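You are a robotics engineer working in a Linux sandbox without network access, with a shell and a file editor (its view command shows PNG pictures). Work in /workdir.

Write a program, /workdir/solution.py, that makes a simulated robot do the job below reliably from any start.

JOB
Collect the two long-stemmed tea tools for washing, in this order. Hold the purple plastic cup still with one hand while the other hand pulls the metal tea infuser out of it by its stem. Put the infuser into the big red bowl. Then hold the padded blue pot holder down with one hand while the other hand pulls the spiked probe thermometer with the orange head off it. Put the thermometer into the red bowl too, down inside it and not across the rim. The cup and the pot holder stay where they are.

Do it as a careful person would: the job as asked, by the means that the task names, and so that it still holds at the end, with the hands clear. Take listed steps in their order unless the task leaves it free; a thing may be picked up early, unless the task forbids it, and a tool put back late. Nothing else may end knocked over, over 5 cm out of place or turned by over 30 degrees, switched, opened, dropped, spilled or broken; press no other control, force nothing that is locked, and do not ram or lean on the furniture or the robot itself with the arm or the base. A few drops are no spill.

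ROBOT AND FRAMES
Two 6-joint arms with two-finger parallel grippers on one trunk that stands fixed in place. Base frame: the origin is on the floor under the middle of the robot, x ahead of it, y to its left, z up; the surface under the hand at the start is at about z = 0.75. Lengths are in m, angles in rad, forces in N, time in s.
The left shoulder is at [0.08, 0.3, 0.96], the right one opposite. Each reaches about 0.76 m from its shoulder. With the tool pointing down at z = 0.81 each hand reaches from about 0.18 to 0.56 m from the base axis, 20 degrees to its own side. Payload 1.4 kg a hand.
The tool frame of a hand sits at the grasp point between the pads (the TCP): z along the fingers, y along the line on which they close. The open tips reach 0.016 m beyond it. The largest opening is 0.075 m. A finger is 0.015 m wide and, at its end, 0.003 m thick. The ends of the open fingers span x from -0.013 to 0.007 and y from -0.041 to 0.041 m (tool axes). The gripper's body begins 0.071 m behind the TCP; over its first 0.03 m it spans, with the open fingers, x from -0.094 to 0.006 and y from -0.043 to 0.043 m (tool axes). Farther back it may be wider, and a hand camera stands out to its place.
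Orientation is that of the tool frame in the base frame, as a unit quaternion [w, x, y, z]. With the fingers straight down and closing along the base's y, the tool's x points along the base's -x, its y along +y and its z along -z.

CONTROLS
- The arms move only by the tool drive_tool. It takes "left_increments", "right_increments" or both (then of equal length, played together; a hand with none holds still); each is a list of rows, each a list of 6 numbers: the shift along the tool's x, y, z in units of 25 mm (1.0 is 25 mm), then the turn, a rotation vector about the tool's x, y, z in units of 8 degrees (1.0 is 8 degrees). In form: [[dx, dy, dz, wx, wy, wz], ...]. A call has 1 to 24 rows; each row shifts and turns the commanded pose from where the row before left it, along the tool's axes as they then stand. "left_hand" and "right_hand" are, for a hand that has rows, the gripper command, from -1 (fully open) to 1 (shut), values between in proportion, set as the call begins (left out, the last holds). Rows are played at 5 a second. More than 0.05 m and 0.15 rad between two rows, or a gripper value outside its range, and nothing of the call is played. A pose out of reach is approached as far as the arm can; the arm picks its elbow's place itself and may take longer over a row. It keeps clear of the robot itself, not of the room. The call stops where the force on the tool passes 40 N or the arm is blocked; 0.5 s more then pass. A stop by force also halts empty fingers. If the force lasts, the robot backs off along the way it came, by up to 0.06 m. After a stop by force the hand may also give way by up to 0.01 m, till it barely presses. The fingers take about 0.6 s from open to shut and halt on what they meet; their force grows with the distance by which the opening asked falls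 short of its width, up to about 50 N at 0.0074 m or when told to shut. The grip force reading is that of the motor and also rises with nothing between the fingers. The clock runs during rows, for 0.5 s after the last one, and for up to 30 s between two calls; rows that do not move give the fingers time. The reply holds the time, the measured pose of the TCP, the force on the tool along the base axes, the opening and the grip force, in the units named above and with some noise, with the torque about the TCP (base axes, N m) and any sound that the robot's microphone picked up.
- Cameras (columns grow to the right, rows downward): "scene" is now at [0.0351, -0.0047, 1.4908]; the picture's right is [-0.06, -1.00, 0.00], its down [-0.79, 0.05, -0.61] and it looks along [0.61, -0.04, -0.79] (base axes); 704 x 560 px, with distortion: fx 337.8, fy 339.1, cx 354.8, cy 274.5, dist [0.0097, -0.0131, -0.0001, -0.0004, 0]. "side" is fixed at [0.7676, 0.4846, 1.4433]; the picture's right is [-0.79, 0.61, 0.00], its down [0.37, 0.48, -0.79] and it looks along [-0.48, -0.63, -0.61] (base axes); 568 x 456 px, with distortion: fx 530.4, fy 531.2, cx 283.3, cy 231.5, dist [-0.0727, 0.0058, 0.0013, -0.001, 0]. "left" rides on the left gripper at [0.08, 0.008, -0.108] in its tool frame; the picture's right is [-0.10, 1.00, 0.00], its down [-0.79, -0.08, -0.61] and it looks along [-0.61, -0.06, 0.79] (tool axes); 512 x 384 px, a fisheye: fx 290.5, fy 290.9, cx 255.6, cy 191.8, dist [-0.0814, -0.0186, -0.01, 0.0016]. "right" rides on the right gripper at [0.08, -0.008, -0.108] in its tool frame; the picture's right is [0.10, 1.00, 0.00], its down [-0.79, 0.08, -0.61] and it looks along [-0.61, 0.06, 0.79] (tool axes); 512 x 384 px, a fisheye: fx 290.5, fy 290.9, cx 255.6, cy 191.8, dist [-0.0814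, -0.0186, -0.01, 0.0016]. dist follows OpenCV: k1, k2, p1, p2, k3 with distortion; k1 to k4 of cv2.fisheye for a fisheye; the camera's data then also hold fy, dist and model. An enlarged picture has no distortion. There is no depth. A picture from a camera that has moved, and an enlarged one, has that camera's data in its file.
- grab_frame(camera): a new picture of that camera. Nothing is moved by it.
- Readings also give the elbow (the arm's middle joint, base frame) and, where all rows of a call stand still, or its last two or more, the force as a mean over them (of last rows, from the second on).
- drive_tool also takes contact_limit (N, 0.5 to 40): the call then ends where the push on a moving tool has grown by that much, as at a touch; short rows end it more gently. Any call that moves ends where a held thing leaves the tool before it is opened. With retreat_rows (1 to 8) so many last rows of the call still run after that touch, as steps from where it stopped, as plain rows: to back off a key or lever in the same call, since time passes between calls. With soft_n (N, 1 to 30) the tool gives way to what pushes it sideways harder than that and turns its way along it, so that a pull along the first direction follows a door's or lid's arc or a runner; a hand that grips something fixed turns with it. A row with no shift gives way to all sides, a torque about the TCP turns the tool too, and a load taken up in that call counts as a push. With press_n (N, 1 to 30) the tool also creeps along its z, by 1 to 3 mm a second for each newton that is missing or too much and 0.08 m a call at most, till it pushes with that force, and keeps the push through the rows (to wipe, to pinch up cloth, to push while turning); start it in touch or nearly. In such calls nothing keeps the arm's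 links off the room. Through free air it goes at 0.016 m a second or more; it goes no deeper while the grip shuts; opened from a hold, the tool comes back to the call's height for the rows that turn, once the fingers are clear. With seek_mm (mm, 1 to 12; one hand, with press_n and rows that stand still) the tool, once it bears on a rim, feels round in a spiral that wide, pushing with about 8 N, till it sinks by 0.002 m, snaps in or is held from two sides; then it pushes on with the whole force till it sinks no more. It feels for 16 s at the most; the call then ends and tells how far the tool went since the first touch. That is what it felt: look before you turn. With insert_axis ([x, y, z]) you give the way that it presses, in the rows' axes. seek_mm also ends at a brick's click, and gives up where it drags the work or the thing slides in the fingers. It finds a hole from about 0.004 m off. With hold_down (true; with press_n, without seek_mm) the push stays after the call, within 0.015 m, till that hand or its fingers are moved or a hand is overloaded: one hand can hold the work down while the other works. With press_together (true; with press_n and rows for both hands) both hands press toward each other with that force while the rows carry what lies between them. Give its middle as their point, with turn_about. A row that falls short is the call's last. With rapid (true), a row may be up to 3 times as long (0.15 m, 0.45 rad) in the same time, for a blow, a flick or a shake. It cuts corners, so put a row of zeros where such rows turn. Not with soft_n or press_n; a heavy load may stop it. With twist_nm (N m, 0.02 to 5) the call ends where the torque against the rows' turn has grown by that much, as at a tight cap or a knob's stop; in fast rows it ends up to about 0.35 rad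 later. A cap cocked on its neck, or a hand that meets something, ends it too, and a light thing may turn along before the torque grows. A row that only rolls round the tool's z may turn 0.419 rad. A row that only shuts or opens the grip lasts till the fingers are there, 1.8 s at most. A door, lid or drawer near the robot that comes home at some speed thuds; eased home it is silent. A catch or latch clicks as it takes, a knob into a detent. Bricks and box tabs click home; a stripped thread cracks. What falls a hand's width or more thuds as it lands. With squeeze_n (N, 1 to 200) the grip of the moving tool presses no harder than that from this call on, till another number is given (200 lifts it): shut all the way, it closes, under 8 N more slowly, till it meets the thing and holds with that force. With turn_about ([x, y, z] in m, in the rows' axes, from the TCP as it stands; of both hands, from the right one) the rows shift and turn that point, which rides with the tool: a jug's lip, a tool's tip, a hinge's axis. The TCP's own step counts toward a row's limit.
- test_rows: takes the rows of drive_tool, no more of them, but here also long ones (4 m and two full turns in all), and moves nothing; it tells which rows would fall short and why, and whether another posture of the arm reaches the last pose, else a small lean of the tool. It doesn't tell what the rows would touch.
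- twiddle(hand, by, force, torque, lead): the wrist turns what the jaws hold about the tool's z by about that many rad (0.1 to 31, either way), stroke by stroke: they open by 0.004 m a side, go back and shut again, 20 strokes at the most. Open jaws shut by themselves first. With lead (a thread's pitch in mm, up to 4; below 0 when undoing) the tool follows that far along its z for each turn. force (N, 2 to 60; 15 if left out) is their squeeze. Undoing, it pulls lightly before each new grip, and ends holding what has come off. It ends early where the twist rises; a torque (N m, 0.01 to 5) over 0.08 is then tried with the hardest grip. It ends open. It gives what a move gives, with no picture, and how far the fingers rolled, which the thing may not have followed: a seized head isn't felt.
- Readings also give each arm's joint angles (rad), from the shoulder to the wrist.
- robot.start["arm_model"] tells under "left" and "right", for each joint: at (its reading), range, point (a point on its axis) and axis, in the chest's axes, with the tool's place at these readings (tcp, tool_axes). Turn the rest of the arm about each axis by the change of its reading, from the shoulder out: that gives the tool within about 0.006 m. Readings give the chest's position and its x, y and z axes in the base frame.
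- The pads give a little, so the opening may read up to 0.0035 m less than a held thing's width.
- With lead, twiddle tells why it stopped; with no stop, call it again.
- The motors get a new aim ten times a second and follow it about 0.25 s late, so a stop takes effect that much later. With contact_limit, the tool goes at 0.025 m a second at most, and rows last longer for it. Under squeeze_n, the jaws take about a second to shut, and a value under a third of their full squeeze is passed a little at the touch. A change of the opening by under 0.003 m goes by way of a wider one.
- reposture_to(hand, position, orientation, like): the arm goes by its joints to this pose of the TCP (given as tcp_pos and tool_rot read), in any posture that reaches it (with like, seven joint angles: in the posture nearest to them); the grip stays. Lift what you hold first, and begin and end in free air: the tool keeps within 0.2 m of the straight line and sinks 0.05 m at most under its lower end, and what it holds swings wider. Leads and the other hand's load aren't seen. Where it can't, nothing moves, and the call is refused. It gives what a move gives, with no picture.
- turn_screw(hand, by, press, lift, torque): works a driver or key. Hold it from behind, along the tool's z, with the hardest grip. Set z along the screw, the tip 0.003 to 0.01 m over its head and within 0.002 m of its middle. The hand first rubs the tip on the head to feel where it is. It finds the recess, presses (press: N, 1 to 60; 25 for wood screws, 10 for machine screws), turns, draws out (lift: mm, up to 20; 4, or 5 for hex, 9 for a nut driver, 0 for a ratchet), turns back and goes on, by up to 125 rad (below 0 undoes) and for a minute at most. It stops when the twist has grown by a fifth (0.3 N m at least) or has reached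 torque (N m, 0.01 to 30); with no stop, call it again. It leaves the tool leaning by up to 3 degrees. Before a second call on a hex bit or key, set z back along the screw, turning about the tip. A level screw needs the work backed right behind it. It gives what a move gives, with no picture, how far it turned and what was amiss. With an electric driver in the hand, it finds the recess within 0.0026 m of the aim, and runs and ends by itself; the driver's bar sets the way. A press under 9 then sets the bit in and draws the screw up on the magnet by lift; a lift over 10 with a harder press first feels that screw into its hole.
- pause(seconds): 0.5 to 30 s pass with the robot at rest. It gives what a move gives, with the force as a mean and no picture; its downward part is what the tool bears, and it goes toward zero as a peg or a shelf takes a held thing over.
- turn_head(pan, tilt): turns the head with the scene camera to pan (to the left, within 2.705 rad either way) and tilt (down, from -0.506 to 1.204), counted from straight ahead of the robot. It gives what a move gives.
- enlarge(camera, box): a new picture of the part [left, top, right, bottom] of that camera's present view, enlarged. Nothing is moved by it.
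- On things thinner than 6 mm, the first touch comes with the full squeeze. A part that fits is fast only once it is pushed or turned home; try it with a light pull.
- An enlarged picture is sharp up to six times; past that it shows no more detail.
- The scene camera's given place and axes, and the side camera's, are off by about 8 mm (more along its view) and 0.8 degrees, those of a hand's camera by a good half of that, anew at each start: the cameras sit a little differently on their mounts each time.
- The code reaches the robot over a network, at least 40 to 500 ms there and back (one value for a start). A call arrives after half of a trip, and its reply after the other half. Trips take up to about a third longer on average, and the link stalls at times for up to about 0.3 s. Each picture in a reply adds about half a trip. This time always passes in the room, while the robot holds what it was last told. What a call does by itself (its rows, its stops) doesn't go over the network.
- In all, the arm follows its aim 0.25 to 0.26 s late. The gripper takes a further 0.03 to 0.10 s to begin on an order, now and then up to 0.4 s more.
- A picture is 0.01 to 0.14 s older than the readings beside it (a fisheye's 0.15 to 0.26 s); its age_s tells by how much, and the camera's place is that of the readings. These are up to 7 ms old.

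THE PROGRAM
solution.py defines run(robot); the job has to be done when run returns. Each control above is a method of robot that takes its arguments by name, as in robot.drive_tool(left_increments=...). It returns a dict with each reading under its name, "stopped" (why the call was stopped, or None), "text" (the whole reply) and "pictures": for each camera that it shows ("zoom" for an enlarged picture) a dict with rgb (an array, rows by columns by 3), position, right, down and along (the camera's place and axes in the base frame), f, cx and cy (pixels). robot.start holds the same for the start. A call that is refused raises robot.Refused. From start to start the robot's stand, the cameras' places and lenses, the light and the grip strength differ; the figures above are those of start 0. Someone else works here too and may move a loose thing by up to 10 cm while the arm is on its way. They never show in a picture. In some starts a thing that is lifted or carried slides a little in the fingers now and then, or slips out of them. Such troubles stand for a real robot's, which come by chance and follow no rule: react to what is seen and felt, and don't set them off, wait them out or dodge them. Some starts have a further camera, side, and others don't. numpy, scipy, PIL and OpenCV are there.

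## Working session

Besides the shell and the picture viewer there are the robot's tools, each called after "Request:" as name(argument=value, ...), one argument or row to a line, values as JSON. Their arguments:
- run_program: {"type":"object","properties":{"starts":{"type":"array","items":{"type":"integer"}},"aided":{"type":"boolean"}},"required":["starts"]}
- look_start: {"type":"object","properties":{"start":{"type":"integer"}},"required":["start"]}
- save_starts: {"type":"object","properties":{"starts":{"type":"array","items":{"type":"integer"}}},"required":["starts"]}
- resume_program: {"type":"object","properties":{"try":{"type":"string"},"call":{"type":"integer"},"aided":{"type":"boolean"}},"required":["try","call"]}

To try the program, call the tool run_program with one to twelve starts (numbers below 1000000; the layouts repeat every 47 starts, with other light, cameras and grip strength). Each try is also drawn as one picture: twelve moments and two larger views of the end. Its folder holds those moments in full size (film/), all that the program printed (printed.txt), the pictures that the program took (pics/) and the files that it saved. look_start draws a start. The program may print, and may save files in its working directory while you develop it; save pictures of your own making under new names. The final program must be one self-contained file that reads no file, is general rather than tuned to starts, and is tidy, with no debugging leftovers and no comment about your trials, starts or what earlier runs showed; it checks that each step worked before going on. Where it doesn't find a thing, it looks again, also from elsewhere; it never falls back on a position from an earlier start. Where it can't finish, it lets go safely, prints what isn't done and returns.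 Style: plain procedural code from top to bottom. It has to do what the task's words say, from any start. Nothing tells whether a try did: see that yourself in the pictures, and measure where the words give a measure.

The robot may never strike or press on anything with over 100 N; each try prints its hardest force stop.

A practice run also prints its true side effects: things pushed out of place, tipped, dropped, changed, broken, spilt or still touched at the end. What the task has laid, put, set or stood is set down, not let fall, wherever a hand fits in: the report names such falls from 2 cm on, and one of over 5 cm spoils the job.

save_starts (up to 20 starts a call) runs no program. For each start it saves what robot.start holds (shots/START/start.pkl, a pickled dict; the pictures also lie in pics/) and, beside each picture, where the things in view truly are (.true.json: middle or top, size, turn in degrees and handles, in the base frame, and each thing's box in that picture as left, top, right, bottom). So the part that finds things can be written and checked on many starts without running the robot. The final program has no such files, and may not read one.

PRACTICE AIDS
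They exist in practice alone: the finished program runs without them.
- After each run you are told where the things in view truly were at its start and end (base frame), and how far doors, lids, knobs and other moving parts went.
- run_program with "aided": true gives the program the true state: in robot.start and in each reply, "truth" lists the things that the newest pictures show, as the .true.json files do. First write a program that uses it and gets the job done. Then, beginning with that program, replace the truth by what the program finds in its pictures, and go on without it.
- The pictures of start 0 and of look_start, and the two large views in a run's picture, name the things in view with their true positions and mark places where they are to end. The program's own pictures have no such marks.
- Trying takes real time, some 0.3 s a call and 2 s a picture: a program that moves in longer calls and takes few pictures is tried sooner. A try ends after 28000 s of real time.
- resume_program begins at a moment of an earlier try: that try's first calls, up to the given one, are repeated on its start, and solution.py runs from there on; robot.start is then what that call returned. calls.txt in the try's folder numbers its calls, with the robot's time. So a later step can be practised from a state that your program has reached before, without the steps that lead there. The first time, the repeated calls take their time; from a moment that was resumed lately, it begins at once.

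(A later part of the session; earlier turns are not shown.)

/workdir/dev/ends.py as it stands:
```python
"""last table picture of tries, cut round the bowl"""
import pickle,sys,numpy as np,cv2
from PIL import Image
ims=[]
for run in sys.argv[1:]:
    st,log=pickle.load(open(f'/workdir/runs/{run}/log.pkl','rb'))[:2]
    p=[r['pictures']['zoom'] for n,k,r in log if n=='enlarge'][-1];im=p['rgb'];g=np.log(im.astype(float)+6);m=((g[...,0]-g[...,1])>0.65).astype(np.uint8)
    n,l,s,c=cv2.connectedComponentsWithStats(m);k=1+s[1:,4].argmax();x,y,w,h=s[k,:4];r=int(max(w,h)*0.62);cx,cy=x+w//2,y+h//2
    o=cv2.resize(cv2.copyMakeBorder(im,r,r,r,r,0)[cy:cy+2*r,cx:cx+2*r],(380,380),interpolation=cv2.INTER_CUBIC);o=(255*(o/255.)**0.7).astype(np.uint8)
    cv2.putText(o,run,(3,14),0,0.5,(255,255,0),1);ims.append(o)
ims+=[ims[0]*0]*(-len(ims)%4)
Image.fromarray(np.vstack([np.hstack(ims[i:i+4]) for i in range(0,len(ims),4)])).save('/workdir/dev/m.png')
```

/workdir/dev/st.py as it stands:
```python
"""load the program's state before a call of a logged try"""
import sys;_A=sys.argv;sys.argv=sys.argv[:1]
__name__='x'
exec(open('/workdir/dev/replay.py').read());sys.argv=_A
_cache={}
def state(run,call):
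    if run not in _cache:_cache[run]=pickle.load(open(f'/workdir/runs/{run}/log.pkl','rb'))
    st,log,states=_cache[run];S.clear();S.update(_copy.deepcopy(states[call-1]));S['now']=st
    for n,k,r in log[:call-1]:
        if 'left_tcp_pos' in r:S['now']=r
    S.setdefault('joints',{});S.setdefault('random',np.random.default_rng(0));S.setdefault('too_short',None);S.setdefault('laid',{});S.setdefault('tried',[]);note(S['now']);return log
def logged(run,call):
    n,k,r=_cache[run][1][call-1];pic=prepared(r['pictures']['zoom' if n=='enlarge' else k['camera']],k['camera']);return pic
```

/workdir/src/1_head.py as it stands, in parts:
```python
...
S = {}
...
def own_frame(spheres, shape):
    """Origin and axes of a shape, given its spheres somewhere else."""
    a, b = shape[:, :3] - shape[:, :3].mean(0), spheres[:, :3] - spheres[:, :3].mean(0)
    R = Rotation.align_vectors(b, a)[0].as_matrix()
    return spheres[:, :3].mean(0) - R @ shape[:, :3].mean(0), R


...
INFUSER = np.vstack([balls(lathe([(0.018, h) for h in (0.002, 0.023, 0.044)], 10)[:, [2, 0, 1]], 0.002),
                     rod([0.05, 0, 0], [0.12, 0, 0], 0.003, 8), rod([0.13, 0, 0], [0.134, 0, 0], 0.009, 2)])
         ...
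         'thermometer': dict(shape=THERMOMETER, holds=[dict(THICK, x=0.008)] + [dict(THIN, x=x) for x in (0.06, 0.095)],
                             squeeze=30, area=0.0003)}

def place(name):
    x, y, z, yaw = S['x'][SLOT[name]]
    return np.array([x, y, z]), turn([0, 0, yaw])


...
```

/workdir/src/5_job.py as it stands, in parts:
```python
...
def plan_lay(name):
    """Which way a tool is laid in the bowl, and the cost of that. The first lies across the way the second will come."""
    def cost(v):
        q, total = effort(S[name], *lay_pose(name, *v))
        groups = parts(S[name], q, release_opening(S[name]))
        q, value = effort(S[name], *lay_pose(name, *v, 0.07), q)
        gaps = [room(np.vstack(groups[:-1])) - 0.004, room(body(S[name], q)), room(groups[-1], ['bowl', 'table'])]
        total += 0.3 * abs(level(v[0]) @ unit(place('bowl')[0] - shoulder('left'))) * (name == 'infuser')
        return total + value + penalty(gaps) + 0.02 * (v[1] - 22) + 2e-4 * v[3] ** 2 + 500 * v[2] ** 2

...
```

Request:
run_program(
  starts=[7,38,43,44,45,46],
  aided=true,
)

```text
start 7: the program ran to its end; ended at 220 s after 91 calls; force stops 0; side effects: none; picture: runs/019_start7/film.png
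truly, at the start (base frame, m): purple plastic cup middle [0.61, 0.15, 0.798], turned -90.0 degrees; tea infuser middle [0.61, 0.15, 0.824], turned -90.0 degrees; popcorn bowl top [0.45, -0.05, 0.76], turned -90.0 degrees; pot holder middle [0.43, 0.169, 0.758], turned -90.0 degrees; probe thermometer middle [0.43, 0.156, 0.77], turned -90.0 degrees; popcorn bowl middle [0.45, -0.05, 0.805], turned -90.0 degrees; cork placemat middle [0.43, -0.15, 0.752], turned -90.0 degrees; cork placemat middle [0.43, 0.45, 0.752], turned -90.0 degrees; slice of bread middle [0.729, 0.386, 0.771]; bread board middle [0.73, 0.445, 0.757], turned -90.0 degrees; slice of bread middle [0.729, 0.504, 0.771]
truly, at the end (base frame, m): purple plastic cup middle [0.611, 0.15, 0.798], turned -90.0 degrees; tea infuser middle [0.464, -0.05, 0.789], turned -95.0 degrees; popcorn bowl top [0.45, -0.05, 0.76], turned -90.0 degrees; pot holder middle [0.432, 0.168, 0.757], turned -91.0 degrees; probe thermometer middle [0.465, -0.071, 0.814], turned -63.0 degrees; popcorn bowl middle [0.45, -0.05, 0.805], turned -90.0 degrees; cork placemat middle [0.431, 0.451, 0.752], turned -90.0 degrees; cork placemat middle [0.43, -0.15, 0.752], turned -90.0 degrees
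[0.1 0.1 0.4] room 0.030 gap 0.287
   [78] contact move [ 0.1 -1.5  0.2] [0.3, 0.4, 1.4]
   [79] contact move [ 0.9  0.3 -0.3] [0.3, -0.5, 1.5]
   [80] contact move [-0.4 -1.  -0. ] [0.8, -0.4, 1.7]
   [81] contact move [ 1.4 -0.1  1.2] [-1.0, 1.2, 1.7]
   [82] contact move [ 2.7 -3.9  3.1] [0.6, 0.8, 1.9]
   [83] contact move [ 3.7 -3.9  6.4] [-2.7, 1.2, 1.5]
   [84] contact move [ 0.1 -0.4  0.3] [-0.8, -0.1, 1.2]
STEP find_tool ['thermometer'] at call 87 bowl unknown t 214.9
   [88] scene dtcp  {'cup': [1, -1, 0], 'bowl': [0, 0, 0], 'pad': [1, -1, 0]} [(20, {'cup': 0.4, 'bowl': 0.6, 'pad': 0.3})] 1 
filling 25.3 37.3
STEP clear_hands [] at call 88 bowl bowl t 214.9
   [89] scene dtcp  {'cup': [0, 0, 0], 'bowl': [0, 0, 0], 'pad': [1, 0, 0]} [(18, {'cup': 0.4, 'bowl': 0.6, 'pad': 0.2})] 1 
The infuser is in the bowl.
The thermometer is in the bowl.
cpu 41.808002631 est {'cup': [0.6118, 0.152, 0.7507, 0.1411], 'bowl': [0.4517, -0.0485, 0.7534, 0.7194], 'pad': [0.4208, 0.1713, 0.7484, 1.5664], 'head': [0.4326, 0.2147, 0.7626, 4.7174]}

start 38: the program ran to its end; ended at 231 s after 91 calls; force stops 0; side effects: none; picture: runs/019_start38/film.png
truly, at the start (base frame, m): purple plastic cup middle [0.66, 0.1, 0.798], turned -90.0 degrees; tea infuser middle [0.66, 0.1, 0.824], turned -90.0 degrees; popcorn bowl top [0.5, -0.1, 0.76], turned -90.0 degrees; pot holder middle [0.48, 0.119, 0.758], turned -90.0 degrees; probe thermometer middle [0.48, 0.106, 0.77], turned -90.0 degrees; popcorn bowl middle [0.5, -0.1, 0.805], turned -90.0 degrees; cork placemat middle [0.48, -0.2, 0.752], turned -90.0 degrees; cork placemat middle [0.48, 0.4, 0.752], turned -90.0 degrees; slice of bread middle [0.779, 0.336, 0.771]; bread board middle [0.78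, 0.395, 0.757], turned -90.0 degrees; slice of bread middle [0.779, 0.454, 0.771]
truly, at the end (base frame, m): purple plastic cup middle [0.659, 0.099, 0.798], turned -90.0 degrees; tea infuser middle [0.511, -0.097, 0.789], turned -54.0 degrees; popcorn bowl top [0.5, -0.1, 0.76], turned -90.0 degrees; pot holder middle [0.479, 0.118, 0.757], turned -90.0 degrees; probe thermometer middle [0.508, -0.124, 0.814], turned -72.0 degrees; popcorn bowl middle [0.5, -0.1, 0.805], turned -90.0 degrees; cork placemat middle [0.48, 0.4, 0.752], turned -90.0 degrees; cork placemat middle [0.48, -0.2, 0.752], turned -90.0 degrees
.1 -0.   0.1] room 0.030 gap 0.246
   [78] contact move [-0.1  0.6 -0.2] [0.9, -1.1, -0.4]
   [79] contact move [-0.4 -1.2  0.4] [0.1, 0.7, 0.5]
   [80] contact move [-0.1  0.7 -0.8] [-0.6, 0.4, 1.5]
   [81] contact move [ 0.3 -2.   2.6] [1.1, 0.9, 2.1]
   [82] contact move [ 3.8 -2.6  4.9] [0.5, -1.4, 2.2]
   [83] contact move [ 4.3 -5.6  7.7] [0.1, -0.4, 1.7]
   [84] contact move [ 1.4 -1.1 -2.1] [-0.2, -1.1, 0.4]
STEP find_tool ['thermometer'] at call 87 bowl unknown t 225.9
   [88] scene dtcp  {'cup': [0, 0, 0], 'bowl': [0, 0, 0], 'pad': [0, 0, 0]} [(21, {'cup': 0.7, 'bowl': 0.5, 'pad': 0.2})] 1 
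filling 31.4 50.4
STEP clear_hands [] at call 88 bowl bowl t 225.9
   [89] scene dtcp  {'cup': [0, 0, 0], 'bowl': [0, 0, 0], 'pad': [0, 0, 0]} [(20, {'cup': 0.6, 'bowl': 0.4, 'pad': 0.2})] 1 
The infuser is in the bowl.
The thermometer is in the bowl.
cpu 45.112216399 est {'cup': [0.6601, 0.1018, 0.7512, 0.0275], 'bowl': [0.5035, -0.0989, 0.7536, 0.8211], 'pad': [0.4697, 0.1188, 0.7498, 0.0065], 'head': [0.4801, 0.1651, 0.7619, 4.7217]}

start 43: the program ran to its end; ended at 226 s after 90 calls; force stops 0; side effects: none; picture: runs/019_start43/film.png
truly, at the start (base frame, m): purple plastic cup middle [0.61, 0.1, 0.798], turned -90.0 degrees; tea infuser middle [0.61, 0.1, 0.824], turned -90.0 degrees; popcorn bowl top [0.45, -0.1, 0.76], turned -90.0 degrees; pot holder middle [0.43, 0.119, 0.758], turned -90.0 degrees; probe thermometer middle [0.43, 0.106, 0.77], turned -90.0 degrees; popcorn bowl middle [0.45, -0.1, 0.805], turned -90.0 degrees; cork placemat middle [0.43, -0.2, 0.752], turned -90.0 degrees; cork placemat middle [0.43, 0.4, 0.752], turned -90.0 degrees; slice of bread middle [0.729, 0.336, 0.771]; bread board middle [0.73, 0.395, 0.757], turned -90.0 degrees; slice of bread middle [0.729, 0.454, 0.771]
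truly, at the end (base frame, m): purple plastic cup middle [0.611, 0.099, 0.798], turned -90.0 degrees; tea infuser middle [0.464, -0.1, 0.789], turned -98.0 degrees; popcorn bowl top [0.45, -0.1, 0.76], turned -90.0 degrees; pot holder middle [0.431, 0.118, 0.757], turned -90.0 degrees; probe thermometer middle [0.46, -0.124, 0.814], turned -73.0 degrees; popcorn bowl middle [0.45, -0.1, 0.805], turned -90.0 degrees; cork placemat middle [0.43, 0.401, 0.752], turned -90.0 degrees; cork placemat middle [0.43, -0.2, 0.752], turned -90.0 degrees
0.1  0.3  0.1] room 0.030 gap 0.247
   [77] contact move [-0.1 -2.   0.5] [0.3, 0.2, 2.0]
   [78] contact move [ 1.5 -1.   0.4] [0.4, -0.5, 1.6]
   [79] contact move [ 0.5 -0.8  0.6] [-0.7, 0.0, 1.5]
   [80] contact move [ 2.3 -1.8  2.5] [-2.6, 1.7, 0.9]
   [81] contact move [ 4.7 -3.8  4.5] [-1.6, 2.1, 2.0]
   [82] contact move [ 3.4 -6.6  7.8] [0.7, 0.3, 2.4]
   [83] contact move [ 1.4 -0.4  0.6] [-0.6, 1.7, 0.8]
STEP find_tool ['thermometer'] at call 86 bowl unknown t 220.3
   [87] scene dtcp  {'cup': [0, 0, 0], 'bowl': [0, 0, 0], 'pad': [1, 0, 0]} [(27, {'cup': 0.8, 'bowl': 0.7, 'pad': 0.4})] 1 
filling 25.6 41.9
STEP clear_hands [] at call 87 bowl bowl t 220.3
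   [88] scene dtcp  {'cup': [0, 0, 0], 'bowl': [0, 0, 0], 'pad': [1, 0, 0]} [(26, {'cup': 0.9, 'bowl': 0.5, 'pad': 0.4})] 1 
The infuser is in the bowl.
The thermometer is in the bowl.
cpu 38.414940307 est {'cup': [0.6132, 0.1012, 0.7517, 0.0337], 'bowl': [0.4542, -0.0976, 0.7535, 0.6326], 'pad': [0.4235, 0.1203, 0.7475, -0.0013], 'head': [0.4327, 0.1643, 0.7637, 4.7205]}

start 44: the program ran to its end; ended at 206 s after 88 calls; force stops 0; side effects: none; picture: runs/019_start44/film.png
truly, at the start (base frame, m): purple plastic cup middle [0.61, 0.1, 0.798], turned -90.0 degrees; tea infuser middle [0.61, 0.1, 0.824], turned -90.0 degrees; popcorn bowl top [0.45, -0.1, 0.76], turned -90.0 degrees; pot holder middle [0.43, 0.119, 0.758], turned -90.0 degrees; probe thermometer middle [0.43, 0.106, 0.77], turned -90.0 degrees; popcorn bowl middle [0.45, -0.1, 0.805], turned -90.0 degrees; cork placemat middle [0.43, -0.2, 0.752], turned -90.0 degrees; cork placemat middle [0.43, 0.4, 0.752], turned -90.0 degrees; slice of bread middle [0.729, 0.336, 0.771]; bread board middle [0.73, 0.395, 0.757], turned -90.0 degrees; slice of bread middle [0.729, 0.454, 0.771]
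truly, at the end (base frame, m): purple plastic cup middle [0.613, 0.1, 0.798], turned -90.0 degrees; tea infuser middle [0.46, -0.096, 0.789], turned -74.0 degrees; popcorn bowl top [0.45, -0.1, 0.76], turned -90.0 degrees; pot holder middle [0.43, 0.118, 0.757], turned -90.0 degrees; probe thermometer middle [0.454, -0.121, 0.82], turned -71.0 degrees; popcorn bowl middle [0.45, -0.1, 0.805], turned -90.0 degrees; cork placemat middle [0.43, 0.4, 0.752], turned -90.0 degrees; cork placemat middle [0.43, -0.2, 0.752], turned -90.0 degrees
[-0.1 -0.   0.3] room 0.030 gap 0.220
   [75] contact move [ 1.5 -2.2  2. ] [-4.2, 4.4, -1.0]
   [76] contact move [ 1.2 -0.4  1.9] [-0.2, -0.6, 0.9]
   [77] contact move [ 0.7 -2.3  2.7] [-0.3, 1.2, 2.1]
   [78] contact move [ 1.1 -0.5  2.2] [-0.2, 0.1, 0.7]
   [79] contact move [ 1.3 -4.2  4.1] [0.6, -0.8, 2.3]
   [80] contact move [ 4.  -3.8  7.4] [-1.5, 0.4, 2.3]
   [81] contact move [0.2 0.  0.1] [-3.8, 2.7, 0.7]
STEP find_tool ['thermometer'] at call 84 bowl unknown t 202.4
   [85] scene dtcp  {'cup': [0, 0, 0], 'bowl': [0, 0, 0], 'pad': [0, 0, 0]} [(23, {'cup': 0.7, 'bowl': 0.7, 'pad': 0.3})] 1 
filling 25.6 34.2
STEP clear_hands [] at call 85 bowl bowl t 202.4
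   [86] scene dtcp  {'cup': [0, 0, 0], 'bowl': [0, 0, 0], 'pad': [0, 0, 0]} [(22, {'cup': 0.7, 'bowl': 0.7, 'pad': 0.3})] 1 
The infuser is in the bowl.
The thermometer is in the bowl.
cpu 43.404908109 est {'cup': [0.6136, 0.1005, 0.7513, -0.04], 'bowl': [0.4526, -0.0994, 0.7539, 0.6587], 'pad': [0.4212, 0.1191, 0.7478, 1.5693], 'head': [0.4311, 0.1641, 0.7625, 4.723]}

start 45: the program ran to its end; ended at 218 s after 88 calls; force stops 0; side effects: none; picture: runs/019_start45/film.png
truly, at the start (base frame, m): purple plastic cup middle [0.61, 0.1, 0.798], turned -90.0 degrees; tea infuser middle [0.61, 0.1, 0.824], turned -90.0 degrees; popcorn bowl top [0.45, -0.1, 0.76], turned -90.0 degrees; pot holder middle [0.43, 0.119, 0.758], turned -90.0 degrees; probe thermometer middle [0.43, 0.106, 0.77], turned -90.0 degrees; popcorn bowl middle [0.45, -0.1, 0.805], turned -90.0 degrees; cork placemat middle [0.43, -0.2, 0.752], turned -90.0 degrees; cork placemat middle [0.43, 0.4, 0.752], turned -90.0 degrees; slice of bread middle [0.729, 0.336, 0.771]; bread board middle [0.73, 0.395, 0.757], turned -90.0 degrees; slice of bread middle [0.729, 0.454, 0.771]
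truly, at the end (base frame, m): purple plastic cup middle [0.61, 0.099, 0.798], turned -90.0 degrees; tea infuser middle [0.46, -0.096, 0.789], turned -70.0 degrees; popcorn bowl top [0.45, -0.099, 0.76], turned -90.0 degrees; pot holder middle [0.431, 0.118, 0.757], turned -90.0 degrees; probe thermometer middle [0.443, -0.12, 0.821], turned -89.0 degrees; popcorn bowl middle [0.45, -0.099, 0.805], turned -90.0 degrees; cork placemat middle [0.43, 0.401, 0.752], turned -90.0 degrees; cork placemat middle [0.43, -0.2, 0.752], turned -90.0 degrees
[ 0.2  0.5 -0.1] room 0.030 gap 0.219
   [75] contact move [ 1.1 -2.   2.5] [-5.4, 3.3, -1.4]
   [76] contact move [ 1.5 -1.5  3.8] [0.0, 0.3, 1.0]
   [77] contact move [-0.3 -3.   2.3] [-1.2, 0.6, 0.3]
   [78] contact move [ 2.3 -2.5  2.8] [0.5, -0.6, 1.1]
   [79] contact move [ 5.1 -5.   2.9] [2.8, -2.3, 1.0]
   [80] contact move [ 4.3 -5.5  7.1] [-3.8, 1.0, 1.0]
   [81] contact move [ 0.9 -0.7  0.1] [2.3, -1.8, 0.5]
STEP find_tool ['thermometer'] at call 84 bowl unknown t 212.9
   [85] scene dtcp  {'cup': [1, 0, 0], 'bowl': [0, 1, 0], 'pad': [1, 0, 0]} [(23, {'cup': 0.6, 'bowl': 0.6, 'pad': 0.3})] 1 
filling 26.7 35.0
STEP clear_hands [] at call 85 bowl bowl t 212.9
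   [86] scene dtcp  {'cup': [0, 0, 0], 'bowl': [0, 0, 0], 'pad': [1, 0, 0]} [(22, {'cup': 0.7, 'bowl': 0.6, 'pad': 0.3})] 1 
The infuser is in the bowl.
The thermometer is in the bowl.
cpu 39.4207661 est {'cup': [0.6089, 0.1009, 0.7515, -0.0276], 'bowl': [0.4509, -0.097, 0.754, 0.6101], 'pad': [0.4202, 0.1209, 0.7473, 1.5646], 'head': [0.4319, 0.1647, 0.7629, 4.7143]}

start 46: the program ran to its end; ended at 221 s after 88 calls; force stops 0; side effects: none; picture: runs/019_start46/film.png
truly, at the start (base frame, m): purple plastic cup middle [0.61, 0.1, 0.798], turned -90.0 degrees; tea infuser middle [0.61, 0.1, 0.824], turned -90.0 degrees; popcorn bowl top [0.45, -0.1, 0.76], turned -90.0 degrees; pot holder middle [0.43, 0.119, 0.758], turned -90.0 degrees; probe thermometer middle [0.43, 0.106, 0.77], turned -90.0 degrees; popcorn bowl middle [0.45, -0.1, 0.805], turned -90.0 degrees; cork placemat middle [0.43, -0.2, 0.752], turned -90.0 degrees; cork placemat middle [0.43, 0.4, 0.752], turned -90.0 degrees; slice of bread middle [0.729, 0.336, 0.771]; bread board middle [0.73, 0.395, 0.757], turned -90.0 degrees; slice of bread middle [0.729, 0.454, 0.771]
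truly, at the end (base frame, m): purple plastic cup middle [0.614, 0.1, 0.798], turned -91.0 degrees; tea infuser middle [0.458, -0.094, 0.789], turned -71.0 degrees; popcorn bowl top [0.45, -0.1, 0.76], turned -90.0 degrees; pot holder middle [0.43, 0.118, 0.757], turned -90.0 degrees; probe thermometer middle [0.452, -0.12, 0.821], turned -69.0 degrees; popcorn bowl middle [0.45, -0.1, 0.805], turned -90.0 degrees; cork placemat middle [0.43, 0.401, 0.752], turned -90.0 degrees; cork placemat middle [0.43, -0.2, 0.752], turned -90.0 degrees
0.3 -0.6  0.3] room 0.030 gap 0.224
   [75] contact move [-1.6 -0.1 -2.2] [0.3, -0.5, 1.0]
   [76] contact move [ 0.2  1.3 -2.3] [0.9, -0.7, 0.9]
   [77] contact move [-1.1 -0.1 -2.3] [-0.5, -0.1, 1.7]
   [78] contact move [ 1.3 -0.5  0.3] [-0.4, 0.3, 1.6]
   [79] contact move [ 2.8 -3.7  2.4] [-0.3, -0.9, 1.7]
   [80] contact move [ 4.4 -4.3  7. ] [-0.9, 1.5, 1.6]
   [81] contact move [ 0.4 -0.5 -0.1] [-4.2, 3.1, 1.3]
STEP find_tool ['thermometer'] at call 84 bowl unknown t 215.6
   [85] scene dtcp  {'cup': [1, 0, 0], 'bowl': [0, 0, 0], 'pad': [0, 0, 0]} [(26, {'cup': 0.7, 'bowl': 0.4, 'pad': 0.2})] 1 
filling 28.3 34.9
STEP clear_hands [] at call 85 bowl bowl t 215.6
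   [86] scene dtcp  {'cup': [0, 0, 0], 'bowl': [0, 0, 0], 'pad': [0, 0, 0]} [(24, {'cup': 0.6, 'bowl': 0.5, 'pad': 0.2})] 1 
The infuser is in the bowl.
The thermometer is in the bowl.
cpu 39.225758535 est {'cup': [0.6136, 0.1, 0.7509, 0.1571], 'bowl': [0.4504, -0.0985, 0.7526, 0.8161], 'pad': [0.4191, 0.1185, 0.7512, 1.5595], 'head': [0.4321, 0.1644, 0.7623, 4.7056]}
```

```bash
cd /workdir && python3 dev/ends.py 019_start7 019_start38 019_start43 019_start44 019_start45 019_start46; grep -H "^lay\|Trouble\|heard\|^filling" runs/019_*/printed.txt | cut -c1-150
```

```text
runs/019_start38/printed.txt:filling 10000.0 6.4
runs/019_start38/printed.txt:lay [46.706 25.572 -0.    -2.66 ] 0.13
runs/019_start38/printed.txt:filling 6.6 31.3
runs/019_start38/printed.txt:lay [-64.293  22.384   0.003   3.24 ] 0.63
runs/019_start38/printed.txt:filling 31.4 50.4
runs/019_start43/printed.txt:filling 10000.0 4.0
runs/019_start43/printed.txt:lay [42.953 24.887 -0.002 -1.59 ] 0.12
runs/019_start43/printed.txt:filling 4.0 25.4
runs/019_start43/printed.txt:lay [-68.761  22.384   0.005   3.726] 0.39
runs/019_start43/printed.txt:filling 25.6 41.9
runs/019_start44/printed.txt:filling 10000.0 4.3
runs/019_start44/printed.txt:lay [42.971 24.495 -0.001 -0.321] 0.1
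runs/019_start44/printed.txt:filling 4.3 25.7
runs/019_start44/printed.txt:lay [-79.373  22.     -0.013 -10.007] 0.61
runs/019_start44/printed.txt:filling 25.6 34.2
runs/019_start45/printed.txt:filling 10000.0 4.7
runs/019_start45/printed.txt:lay [42.918 24.979 -0.001 -0.399] 0.11
runs/019_start45/printed.txt:filling 4.6 26.8
runs/019_start45/printed.txt:lay [-83.65   22.     -0.013  -8.858] 0.59
runs/019_start45/printed.txt:filling 26.7 35.0
runs/019_start46/printed.txt:filling 10000.0 4.1
runs/019_start46/printed.txt:lay [42.898 24.886 -0.001  0.632] 0.11
runs/019_start46/printed.txt:filling 4.2 28.2
runs/019_start46/printed.txt:lay [-72.538  22.     -0.012  -8.962] 0.62
runs/019_start46/printed.txt:filling 28.3 34.9
runs/019_start7/printed.txt:filling 10000.0 2.8
runs/019_start7/printed.txt:lay [46.706 25.509 -0.    -1.602] 0.12
runs/019_start7/printed.txt:filling 2.9 25.1
runs/019_start7/printed.txt:lay [-63.198  22.424   0.004   2.73 ] 0.55
runs/019_start7/printed.txt:filling 25.3 37.3
```

View /workdir/dev/m.png

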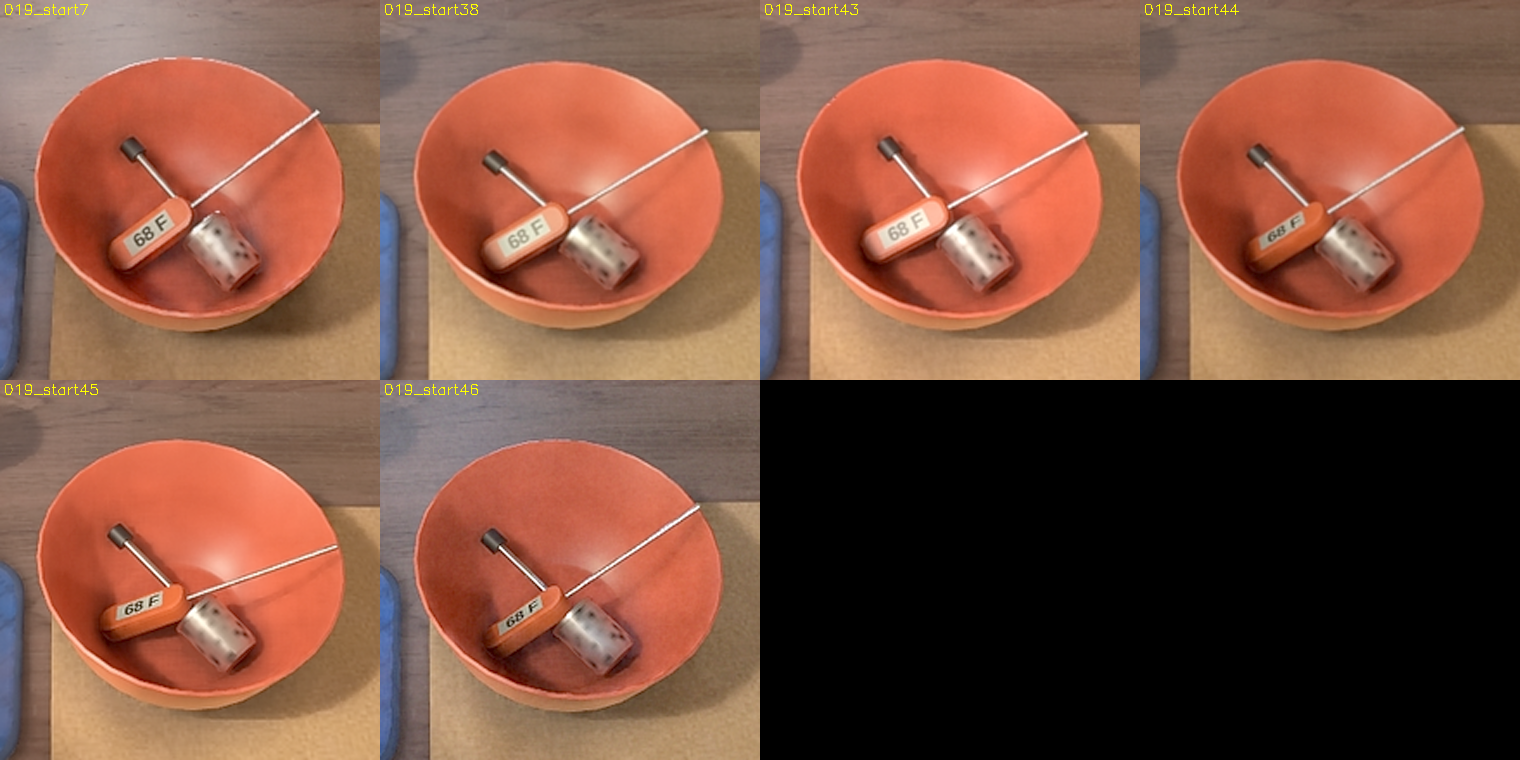

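```bash
cd /workdir && sed -i 's/+ 500 \* v\[2\] \*\* 2/+ 2500 * v[2] ** 2/' src/5_job.py && sed -i 's/squeeze=30, area=0.0003/squeeze=30, area=0.0002/' src/1_head.py && cat > dev/t3.py <<'EOF'
exec(open('/workdir/dev/st.py').read())
for run in('019_start44','019_start45','019_start7','019_start38'):
    log=state(run,8);states=_cache[run][2]
    c=[k for k in sorted(states) if states[k] and states[k].get('thermometer')=='left'][0]
    for l in open(f'/workdir/runs/{run}/printed.txt'):
        if l.startswith("STEP lay_in_bowl ['thermometer']"):c=int(l.split('call')[1].split()[0])
    state(run,c+1)
    t=[t for t in log[c-1][2]['truth'] if t['name']=='tea infuser']
    o,a=own_frame(S['lying']['infuser'],INFUSER);print(run,'model',o+0.07*a[:,0],a[:,0],'true',t and (t[0]['centre'],t[0]['tilt']),place('bowl')[0])
    for s in range(3):
        S['random']=np.random.default_rng(s);plan_lay('thermometer')
EOF
python3 dev/t3.py; FAULT="{'infuser':(6,45),'thermometer':(4,28)}" ./build.sh
```

```text
019_start44 model [ 0.464 -0.09   0.792] [0.721 0.671 0.174] true ([0.458, -0.093, 0.789], 80) [ 0.452 -0.099  0.754]
lay [-65.435  22.35    0.002  -0.468] 0.56
lay [-67.941  22.23    0.      0.012] 0.58
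lay [-66.888  22.327   0.001   1.42 ] 0.56
019_start45 model [ 0.462 -0.088  0.792] [0.721 0.671 0.174] true ([0.457, -0.093, 0.789], 81) [ 0.45  -0.097  0.754]
lay [-65.435  22.      0.003   1.419] 0.5
lay [-71.382  22.012  -0.     -0.506] 0.55
lay [-67.926  22.      0.002   0.696] 0.5
019_start7 model [ 0.462 -0.038  0.791] [0.675 0.717 0.174] true ([0.46, -0.04, 0.792], 78) [ 0.451 -0.049  0.753]
lay [-61.82   22.35    0.002  -0.356] 0.57
lay [-62.776  22.012   0.002   1.476] 0.58
lay [-63.085  22.379   0.001   1.374] 0.57
019_start38 model [ 0.513 -0.088  0.791] [0.675 0.717 0.174] true ([0.508, -0.094, 0.789], 81) [ 0.503 -0.099  0.753]
lay [-68.465  22.073   0.001   7.962] 0.62
lay [-67.258  22.341  -0.001   5.605] 0.62
lay [-63.12   22.383   0.      0.839] 0.65
```

Request:
run_program(
  starts=[31,33,1001,20002,300003,54],
  aided=true,
)

```text
start 31: the program ran to its end; ended at 259 s after 109 calls; force stops 0; side effects: tea infuser was dropped, not set down; tea infuser was let fall 13 cm into its place; picture: runs/020_start31/film.png
truly, at the start (base frame, m): purple plastic cup middle [0.61, 0.15, 0.798], turned -90.0 degrees; tea infuser middle [0.61, 0.15, 0.824], turned -90.0 degrees; popcorn bowl top [0.45, -0.05, 0.76], turned -90.0 degrees; pot holder middle [0.43, 0.169, 0.758], turned -90.0 degrees; probe thermometer middle [0.43, 0.156, 0.77], turned -90.0 degrees; popcorn bowl middle [0.45, -0.05, 0.805], turned -90.0 degrees; cork placemat middle [0.43, -0.15, 0.752], turned -90.0 degrees; cork placemat middle [0.43, 0.45, 0.752], turned -90.0 degrees; slice of bread middle [0.729, 0.386, 0.771]; bread board middle [0.73, 0.445, 0.757], turned -90.0 degrees; slice of bread middle [0.729, 0.504, 0.771]
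truly, at the end (base frame, m): purple plastic cup middle [0.613, 0.15, 0.798], turned -91.0 degrees; tea infuser middle [0.419, -0.071, 0.83], turned -175.0 degrees; popcorn bowl top [0.45, -0.05, 0.76], turned -90.0 degrees; pot holder middle [0.431, 0.167, 0.757], turned -90.0 degrees; probe thermometer middle [0.47, -0.068, 0.814], turned -50.0 degrees; popcorn bowl middle [0.45, -0.05, 0.805], turned -90.0 degrees; cork placemat middle [0.43, 0.451, 0.752], turned -90.0 degrees; cork placemat middle [0.43, -0.15, 0.752], turned -90.0 degrees
 -0.1 -0.1] room 0.030 gap 0.274
   [96] contact move [ 0.6  0.6 -0.7] [-0.7, 0.8, -0.2]
   [97] contact move [-0.8 -0.8  0.7] [0.8, -0.4, 1.8]
   [98] contact move [ 0.5  0.6 -1.1] [-2.2, 1.4, 1.2]
   [99] contact move [ 1.5 -2.7  1.1] [0.5, 0.2, 2.7]
   [100] contact move [ 4.8 -3.2  3.1] [1.2, 0.2, 2.2]
   [101] contact move [ 4.9 -6.2  6. ] [-0.4, 0.4, 1.6]
   [102] contact move [0.2 0.1 0.3] [-3.7, 4.4, 0.5]
STEP find_tool ['thermometer'] at call 105 bowl unknown t 254.8
   [106] scene dtcp  {'cup': [1, 0, 0], 'bowl': [0, 0, 0], 'pad': [0, 0, 0]} [(15, {'cup': 0.4, 'bowl': 0.7, 'pad': 0.1})] 1 
filling 20.0 37.9
STEP clear_hands [] at call 106 bowl bowl t 254.8
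   [107] scene dtcp  {'cup': [0, 0, 0], 'bowl': [0, 0, 0], 'pad': [0, 0, 0]} [(15, {'cup': 0.4, 'bowl': 0.7, 'pad': 0.1})] 1 
The infuser is in the bowl.
The thermometer is in the bowl.
cpu 38.485137323 est {'cup': [0.616, 0.1541, 0.7512, -0.101], 'bowl': [0.4547, -0.0497, 0.7543, 0.7081], 'pad': [0.4208, 0.1689, 0.7506, 1.5865], 'head': [0.4284, 0.2197, 0.7608, 4.7127]}

start 33: the program ran to its end; ended at 301 s after 130 calls; force stops 0; side effects: tea infuser was dropped, not set down; tea infuser was let fall 11 cm into its place; picture: runs/020_start33/film.png
truly, at the start (base frame, m): purple plastic cup middle [0.61, 0.1, 0.798], turned -90.0 degrees; tea infuser middle [0.61, 0.1, 0.824], turned -90.0 degrees; popcorn bowl top [0.45, -0.1, 0.76], turned -90.0 degrees; pot holder middle [0.43, 0.119, 0.758], turned -90.0 degrees; probe thermometer middle [0.43, 0.106, 0.77], turned -90.0 degrees; popcorn bowl middle [0.45, -0.1, 0.805], turned -90.0 degrees; cork placemat middle [0.43, -0.2, 0.752], turned -90.0 degrees; cork placemat middle [0.43, 0.4, 0.752], turned -90.0 degrees; slice of bread middle [0.729, 0.336, 0.771]; bread board middle [0.73, 0.395, 0.757], turned -90.0 degrees; slice of bread middle [0.729, 0.454, 0.771]
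truly, at the end (base frame, m): purple plastic cup middle [0.612, 0.1, 0.798], turned -90.0 degrees; tea infuser middle [0.468, -0.103, 0.791], turned -110.0 degrees; popcorn bowl top [0.452, -0.098, 0.76], turned -90.0 degrees; pot holder middle [0.429, 0.117, 0.757], turned -90.0 degrees; probe thermometer middle [0.481, -0.104, 0.814], turned -40.0 degrees; popcorn bowl middle [0.452, -0.098, 0.805], turned -90.0 degrees; cork placemat middle [0.43, 0.401, 0.752], turned -90.0 degrees; cork placemat middle [0.43, -0.2, 0.752], turned -90.0 degrees
.425 -0.07   0.836] err [-1.3 -1.4  0.9] [-0.1 -0.2 -0.1] room 0.030 gap 0.220
   [118] contact move [ 0.3  0.8 -0.6] [-0.7, -0.9, 1.3]
   [119] contact move [-1.1 -0.4 -0.8] [0.2, -0.9, -0.2]
   [120] contact move [ 0.8  0.9 -0.8] [-0.9, -0.2, 0.7]
   [121] contact move [ 1.5 -1.8  1.7] [-0.1, -0.4, 2.2]
   [122] contact move [ 5.  -3.5  7.1] [0.6, -0.7, 2.7]
   [123] contact move [ 0.4 -0.6 -0.1] [0.7, -0.9, 0.9]
STEP find_tool ['thermometer'] at call 126 bowl unknown t 296.6
   [127] scene dtcp  {'cup': [1, 0, 0], 'bowl': [0, 0, 0], 'pad': [0, 0, 0]} [(23, {'cup': 0.5, 'bowl': 0.6, 'pad': 0.1})] 1 
filling 29.5 41.0
STEP clear_hands [] at call 127 bowl bowl t 296.6
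   [128] scene dtcp  {'cup': [0, 0, 0], 'bowl': [0, 0, 0], 'pad': [0, 0, 0]} [(21, {'cup': 0.5, 'bowl': 0.6, 'pad': 0.2})] 1 
The infuser is in the bowl.
The thermometer is in the bowl.
cpu 50.636455724 est {'cup': [0.6115, 0.1006, 0.7515, 0.0933], 'bowl': [0.4533, -0.0971, 0.7529, 0.8929], 'pad': [0.418, 0.1171, 0.751, 0.0007], 'head': [0.4241, 0.1743, 0.762, 4.7256]}

start 1001: the program ran to its end; ended at 248 s after 105 calls; force stops 0; side effects: tea infuser was dropped, not set down; tea infuser was let fall 15 cm into its place; picture: runs/020_start1001/film.png
truly, at the start (base frame, m): purple plastic cup middle [0.61, 0.1, 0.798], turned -90.0 degrees; tea infuser middle [0.61, 0.1, 0.824], turned -90.0 degrees; popcorn bowl top [0.45, -0.1, 0.76], turned -90.0 degrees; pot holder middle [0.43, 0.119, 0.758], turned -90.0 degrees; probe thermometer middle [0.43, 0.106, 0.77], turned -90.0 degrees; popcorn bowl middle [0.45, -0.1, 0.805], turned -90.0 degrees; cork placemat middle [0.43, -0.2, 0.752], turned -90.0 degrees; cork placemat middle [0.43, 0.4, 0.752], turned -90.0 degrees; slice of bread middle [0.729, 0.336, 0.771]; bread board middle [0.73, 0.395, 0.757], turned -90.0 degrees; slice of bread middle [0.729, 0.454, 0.771]
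truly, at the end (base frame, m): purple plastic cup middle [0.613, 0.099, 0.798], turned -90.0 degrees; tea infuser middle [0.466, -0.095, 0.788], turned -177.0 degrees; popcorn bowl top [0.454, -0.097, 0.76], turned -90.0 degrees; pot holder middle [0.43, 0.118, 0.757], turned -90.0 degrees; probe thermometer middle [0.483, -0.093, 0.815], turned -17.0 degrees; popcorn bowl middle [0.454, -0.097, 0.805], turned -90.0 degrees; cork placemat middle [0.43, 0.402, 0.752], turned -90.0 degrees; cork placemat middle [0.43, -0.2, 0.752], turned -90.0 degrees
t [ 0.422 -0.082  0.84 ] err [0.1 0.9 1.1] [-0.3 -0.2  0.2] room 0.030 gap 0.210
   [93] contact move [-1.  -1.6 -1.5] [-1.8, 2.1, 0.4]
   [94] contact move [ 0.8 -0.6  0.3] [0.1, -0.3, 1.9]
   [95] contact move [-0.3 -2.2 -0.6] [-0.5, -0.3, 1.3]
   [96] contact move [ 1.7 -2.6  3.1] [-0.5, -1.5, 3.8]
   [97] contact move [ 3.3 -4.3  8.7] [0.1, -0.5, 5.0]
   [98] contact move [ 0.  -1.2  0.3] [-5.0, 4.0, 0.8]
STEP find_tool ['thermometer'] at call 101 bowl unknown t 243.3
   [102] scene dtcp  {'cup': [0, -1, 0], 'bowl': [-1, 0, 0], 'pad': [0, 0, 0]} [(21, {'cup': 0.4, 'bowl': 0.9, 'pad': 0.2})] 1 
filling 24.9 28.5
STEP clear_hands [] at call 102 bowl bowl t 243.3
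   [103] scene dtcp  {'cup': [0, 0, 0], 'bowl': [0, 0, 0], 'pad': [0, 0, 0]} [(19, {'cup': 0.5, 'bowl': 0.7, 'pad': 0.2})] 1 
The infuser is in the bowl.
The thermometer is in the bowl.
cpu 44.483122933 est {'cup': [0.6144, 0.0998, 0.7515, -0.1108], 'bowl': [0.4562, -0.0979, 0.7547, 1.6333], 'pad': [0.4207, 0.1178, 0.7482, 1.5751], 'head': [0.3731, 0.1912, 0.7611, 4.7324]}

start 20002: the program ran to its end; ended at 245 s after 105 calls; force stops 0; side effects: tea infuser was dropped, not set down; tea infuser was let fall 12 cm into its place; picture: runs/020_start20002/film.png
truly, at the start (base frame, m): purple plastic cup middle [0.61, 0.15, 0.798], turned -90.0 degrees; tea infuser middle [0.61, 0.15, 0.824], turned -90.0 degrees; popcorn bowl top [0.45, -0.05, 0.76], turned -90.0 degrees; pot holder middle [0.43, 0.169, 0.758], turned -90.0 degrees; probe thermometer middle [0.43, 0.156, 0.77], turned -90.0 degrees; popcorn bowl middle [0.45, -0.05, 0.805], turned -90.0 degrees; cork placemat middle [0.43, -0.15, 0.752], turned -90.0 degrees; cork placemat middle [0.43, 0.45, 0.752], turned -90.0 degrees; slice of bread middle [0.729, 0.386, 0.771]; bread board middle [0.73, 0.445, 0.757], turned -90.0 degrees; slice of bread middle [0.729, 0.504, 0.771]
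truly, at the end (base frame, m): purple plastic cup middle [0.61, 0.15, 0.798], turned -90.0 degrees; tea infuser middle [0.471, -0.049, 0.79], turned -69.0 degrees; popcorn bowl top [0.452, -0.048, 0.76], turned -90.0 degrees; pot holder middle [0.43, 0.167, 0.757], turned -90.0 degrees; probe thermometer middle [0.474, -0.062, 0.814], turned -49.0 degrees; popcorn bowl middle [0.452, -0.048, 0.805], turned -90.0 degrees; cork placemat middle [0.43, 0.451, 0.752], turned -90.0 degrees; cork placemat middle [0.43, -0.15, 0.752], turned -90.0 degrees
.2 -0.1] room 0.030 gap 0.279
   [92] contact move [ 0.5  2.  -1.4] [-0.7, -0.4, 2.0]
   [93] contact move [-1.1  1.1 -1.2] [0.0, 0.3, 1.0]
   [94] contact move [ 1.3 -1.7  1.5] [0.3, 0.5, 0.0]
   [95] contact move [ 1.4 -1.   1.5] [-2.7, 1.7, 0.2]
   [96] contact move [ 3.4 -2.9  3.9] [-0.6, -0.7, 1.3]
   [97] contact move [ 5.8 -4.4  5.8] [-2.4, 1.4, 2.2]
   [98] contact move [ 0.8 -0.9  0.3] [2.4, -0.2, 1.8]
STEP find_tool ['thermometer'] at call 101 bowl unknown t 241.4
   [102] scene dtcp  {'cup': [1, 0, 0], 'bowl': [0, -1, 0], 'pad': [0, 0, 0]} [(19, {'cup': 0.5, 'bowl': 0.9, 'pad': 0.3})] 1 
filling 25.7 44.2
STEP clear_hands [] at call 102 bowl bowl t 241.4
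   [103] scene dtcp  {'cup': [0, 0, 0], 'bowl': [0, 0, 0], 'pad': [0, 0, 0]} [(17, {'cup': 0.6, 'bowl': 0.7, 'pad': 0.2})] 1 
The infuser is in the bowl.
The thermometer is in the bowl.
cpu 44.282421437 est {'cup': [0.6104, 0.1525, 0.7506, 0.2746], 'bowl': [0.4541, -0.0465, 0.7537, 0.6979], 'pad': [0.4182, 0.1692, 0.7504, 0.0081], 'head': [0.4263, 0.2214, 0.7623, 4.7157]}

start 300003: the program ran to its end; ended at 276 s after 106 calls; force stops 0; side effects: tea infuser was dropped, not set down; tea infuser was let fall 20 cm into its place; picture: runs/020_start300003/film.png
truly, at the start (base frame, m): purple plastic cup middle [0.61, 0.15, 0.798], turned -90.0 degrees; tea infuser middle [0.61, 0.15, 0.824], turned -90.0 degrees; popcorn bowl top [0.45, -0.05, 0.76], turned -90.0 degrees; pot holder middle [0.43, 0.169, 0.758], turned -90.0 degrees; probe thermometer middle [0.43, 0.156, 0.77], turned -90.0 degrees; popcorn bowl middle [0.45, -0.05, 0.805], turned -90.0 degrees; cork placemat middle [0.43, 0.45, 0.752], turned -90.0 degrees; cork placemat middle [0.43, -0.15, 0.752], turned -90.0 degrees; slice of bread middle [0.729, 0.386, 0.771]; bread board middle [0.73, 0.445, 0.757], turned -90.0 degrees; slice of bread middle [0.729, 0.504, 0.771]
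truly, at the end (base frame, m): purple plastic cup middle [0.61, 0.15, 0.798], turned -90.0 degrees; tea infuser middle [0.459, -0.041, 0.789], turned -52.0 degrees; popcorn bowl top [0.452, -0.047, 0.76], turned -90.0 degrees; pot holder middle [0.43, 0.168, 0.757], turned -90.0 degrees; probe thermometer middle [0.466, -0.067, 0.814], turned -54.0 degrees; popcorn bowl middle [0.452, -0.047, 0.805], turned -90.0 degrees; cork placemat middle [0.43, 0.451, 0.752], turned -90.0 degrees; cork placemat middle [0.43, -0.15, 0.752], turned -90.0 degrees
1] [-0.2  0.1 -0.2] room 0.030 gap 0.282
   [93] contact move [-1.1 -0.1 -0.9] [-1.2, 2.2, 1.5]
   [94] contact move [0.5 0.  1.3] [0.1, 0.0, 1.7]
   [95] contact move [0.4 0.2 1.2] [0.1, -0.5, 0.9]
   [96] contact move [ 0.9 -0.4  1.8] [0.3, -0.5, 2.2]
   [97] contact move [ 3.1 -2.4  3.9] [0.6, -0.3, 1.6]
   [98] contact move [ 4.9 -3.7  6.2] [1.0, -0.4, 2.4]
   [99] contact move [0.3 0.  0.2] [-0.3, 0.5, 0.4]
STEP find_tool ['thermometer'] at call 102 bowl unknown t 270.7
   [103] scene dtcp  {'cup': [1, 0, 0], 'bowl': [0, 0, 0], 'pad': [0, 0, 0]} [(17, {'cup': 0.4, 'bowl': 0.8, 'pad': 0.1})] 1 
filling 26.3 43.8
STEP clear_hands [] at call 103 bowl bowl t 270.7
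   [104] scene dtcp  {'cup': [0, 0, 0], 'bowl': [0, 0, 0], 'pad': [0, 0, 0]} [(17, {'cup': 0.3, 'bowl': 0.7, 'pad': 0.2})] 1 
The infuser is in the bowl.
The thermometer is in the bowl.
cpu 46.863759141 est {'cup': [0.6123, 0.1508, 0.7513, 0.2706], 'bowl': [0.4559, -0.0473, 0.7532, 0.7677], 'pad': [0.4211, 0.1683, 0.7502, 1.5751], 'head': [0.3883, 0.2312, 0.7621, 4.7173]}

start 54: the program ran to its end; ended at 447 s after 175 calls; force stops 0; side effects: none; picture: runs/020_start54/film.png
truly, at the start (base frame, m): purple plastic cup middle [0.61, 0.15, 0.798], turned -90.0 degrees; tea infuser middle [0.61, 0.15, 0.824], turned -90.0 degrees; popcorn bowl top [0.45, -0.05, 0.76], turned -90.0 degrees; pot holder middle [0.43, 0.169, 0.758], turned -90.0 degrees; probe thermometer middle [0.43, 0.156, 0.77], turned -90.0 degrees; popcorn bowl middle [0.45, -0.05, 0.805], turned -90.0 degrees; cork placemat middle [0.43, 0.45, 0.752], turned -90.0 degrees; cork placemat middle [0.43, -0.15, 0.752], turned -90.0 degrees; slice of bread middle [0.729, 0.386, 0.771]; bread board middle [0.73, 0.445, 0.757], turned -90.0 degrees; slice of bread middle [0.729, 0.504, 0.771]
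truly, at the end (base frame, m): purple plastic cup middle [0.61, 0.149, 0.798], turned -90.0 degrees; tea infuser middle [0.46, -0.046, 0.789], turned -78.0 degrees; popcorn bowl top [0.45, -0.05, 0.76], turned -90.0 degrees; pot holder middle [0.43, 0.167, 0.757], turned -90.0 degrees; probe thermometer middle [0.458, -0.073, 0.814], turned -70.0 degrees; popcorn bowl middle [0.45, -0.05, 0.805], turned -90.0 degrees; cork placemat middle [0.43, 0.451, 0.752], turned -90.0 degrees; cork placemat middle [0.43, -0.15, 0.752], turned -90.0 degrees
 0.44  -0.009  0.837] err [ 0.7 -1.   0. ] [-0.2  0.   0.1] room 0.030 gap 0.286
   [163] contact move [-0.3  1.  -1.1] [0.0, -0.7, 1.1]
   [164] contact move [-2.9  0.8 -3.3] [-1.8, 0.1, 0.4]
   [165] contact move [-0.6  0.9 -0.2] [-0.7, 0.3, 0.8]
   [166] contact move [ 2.2 -2.1  1.6] [0.1, -0.1, 0.9]
   [167] contact move [ 3.6 -2.9  5.1] [-0.6, -0.7, 2.1]
   [168] contact move [0.2 0.2 0.2] [0.0, -0.9, 1.6]
STEP find_tool ['thermometer'] at call 171 bowl unknown t 442.4
   [172] scene dtcp  {'cup': [0, 0, 0], 'bowl': [0, 0, 0], 'pad': [1, 0, 0]} [(16, {'cup': 0.4, 'bowl': 0.7, 'pad': 0.2})] 1 
filling 23.2 38.1
STEP clear_hands [] at call 172 bowl bowl t 442.4
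   [173] scene dtcp  {'cup': [0, 0, 0], 'bowl': [0, 0, 0], 'pad': [0, 0, 0]} [(16, {'cup': 0.5, 'bowl': 0.7, 'pad': 0.2})] 1 
The infuser is in the bowl.
The thermometer is in the bowl.
cpu 71.955346839 est {'cup': [0.6134, 0.1516, 0.7507, 0.0455], 'bowl': [0.4542, -0.0467, 0.7526, 0.6815], 'pad': [0.4237, 0.1707, 0.7478, -0.0022], 'head': [0.4097, 0.1947, 0.7619, 4.8636]}
```

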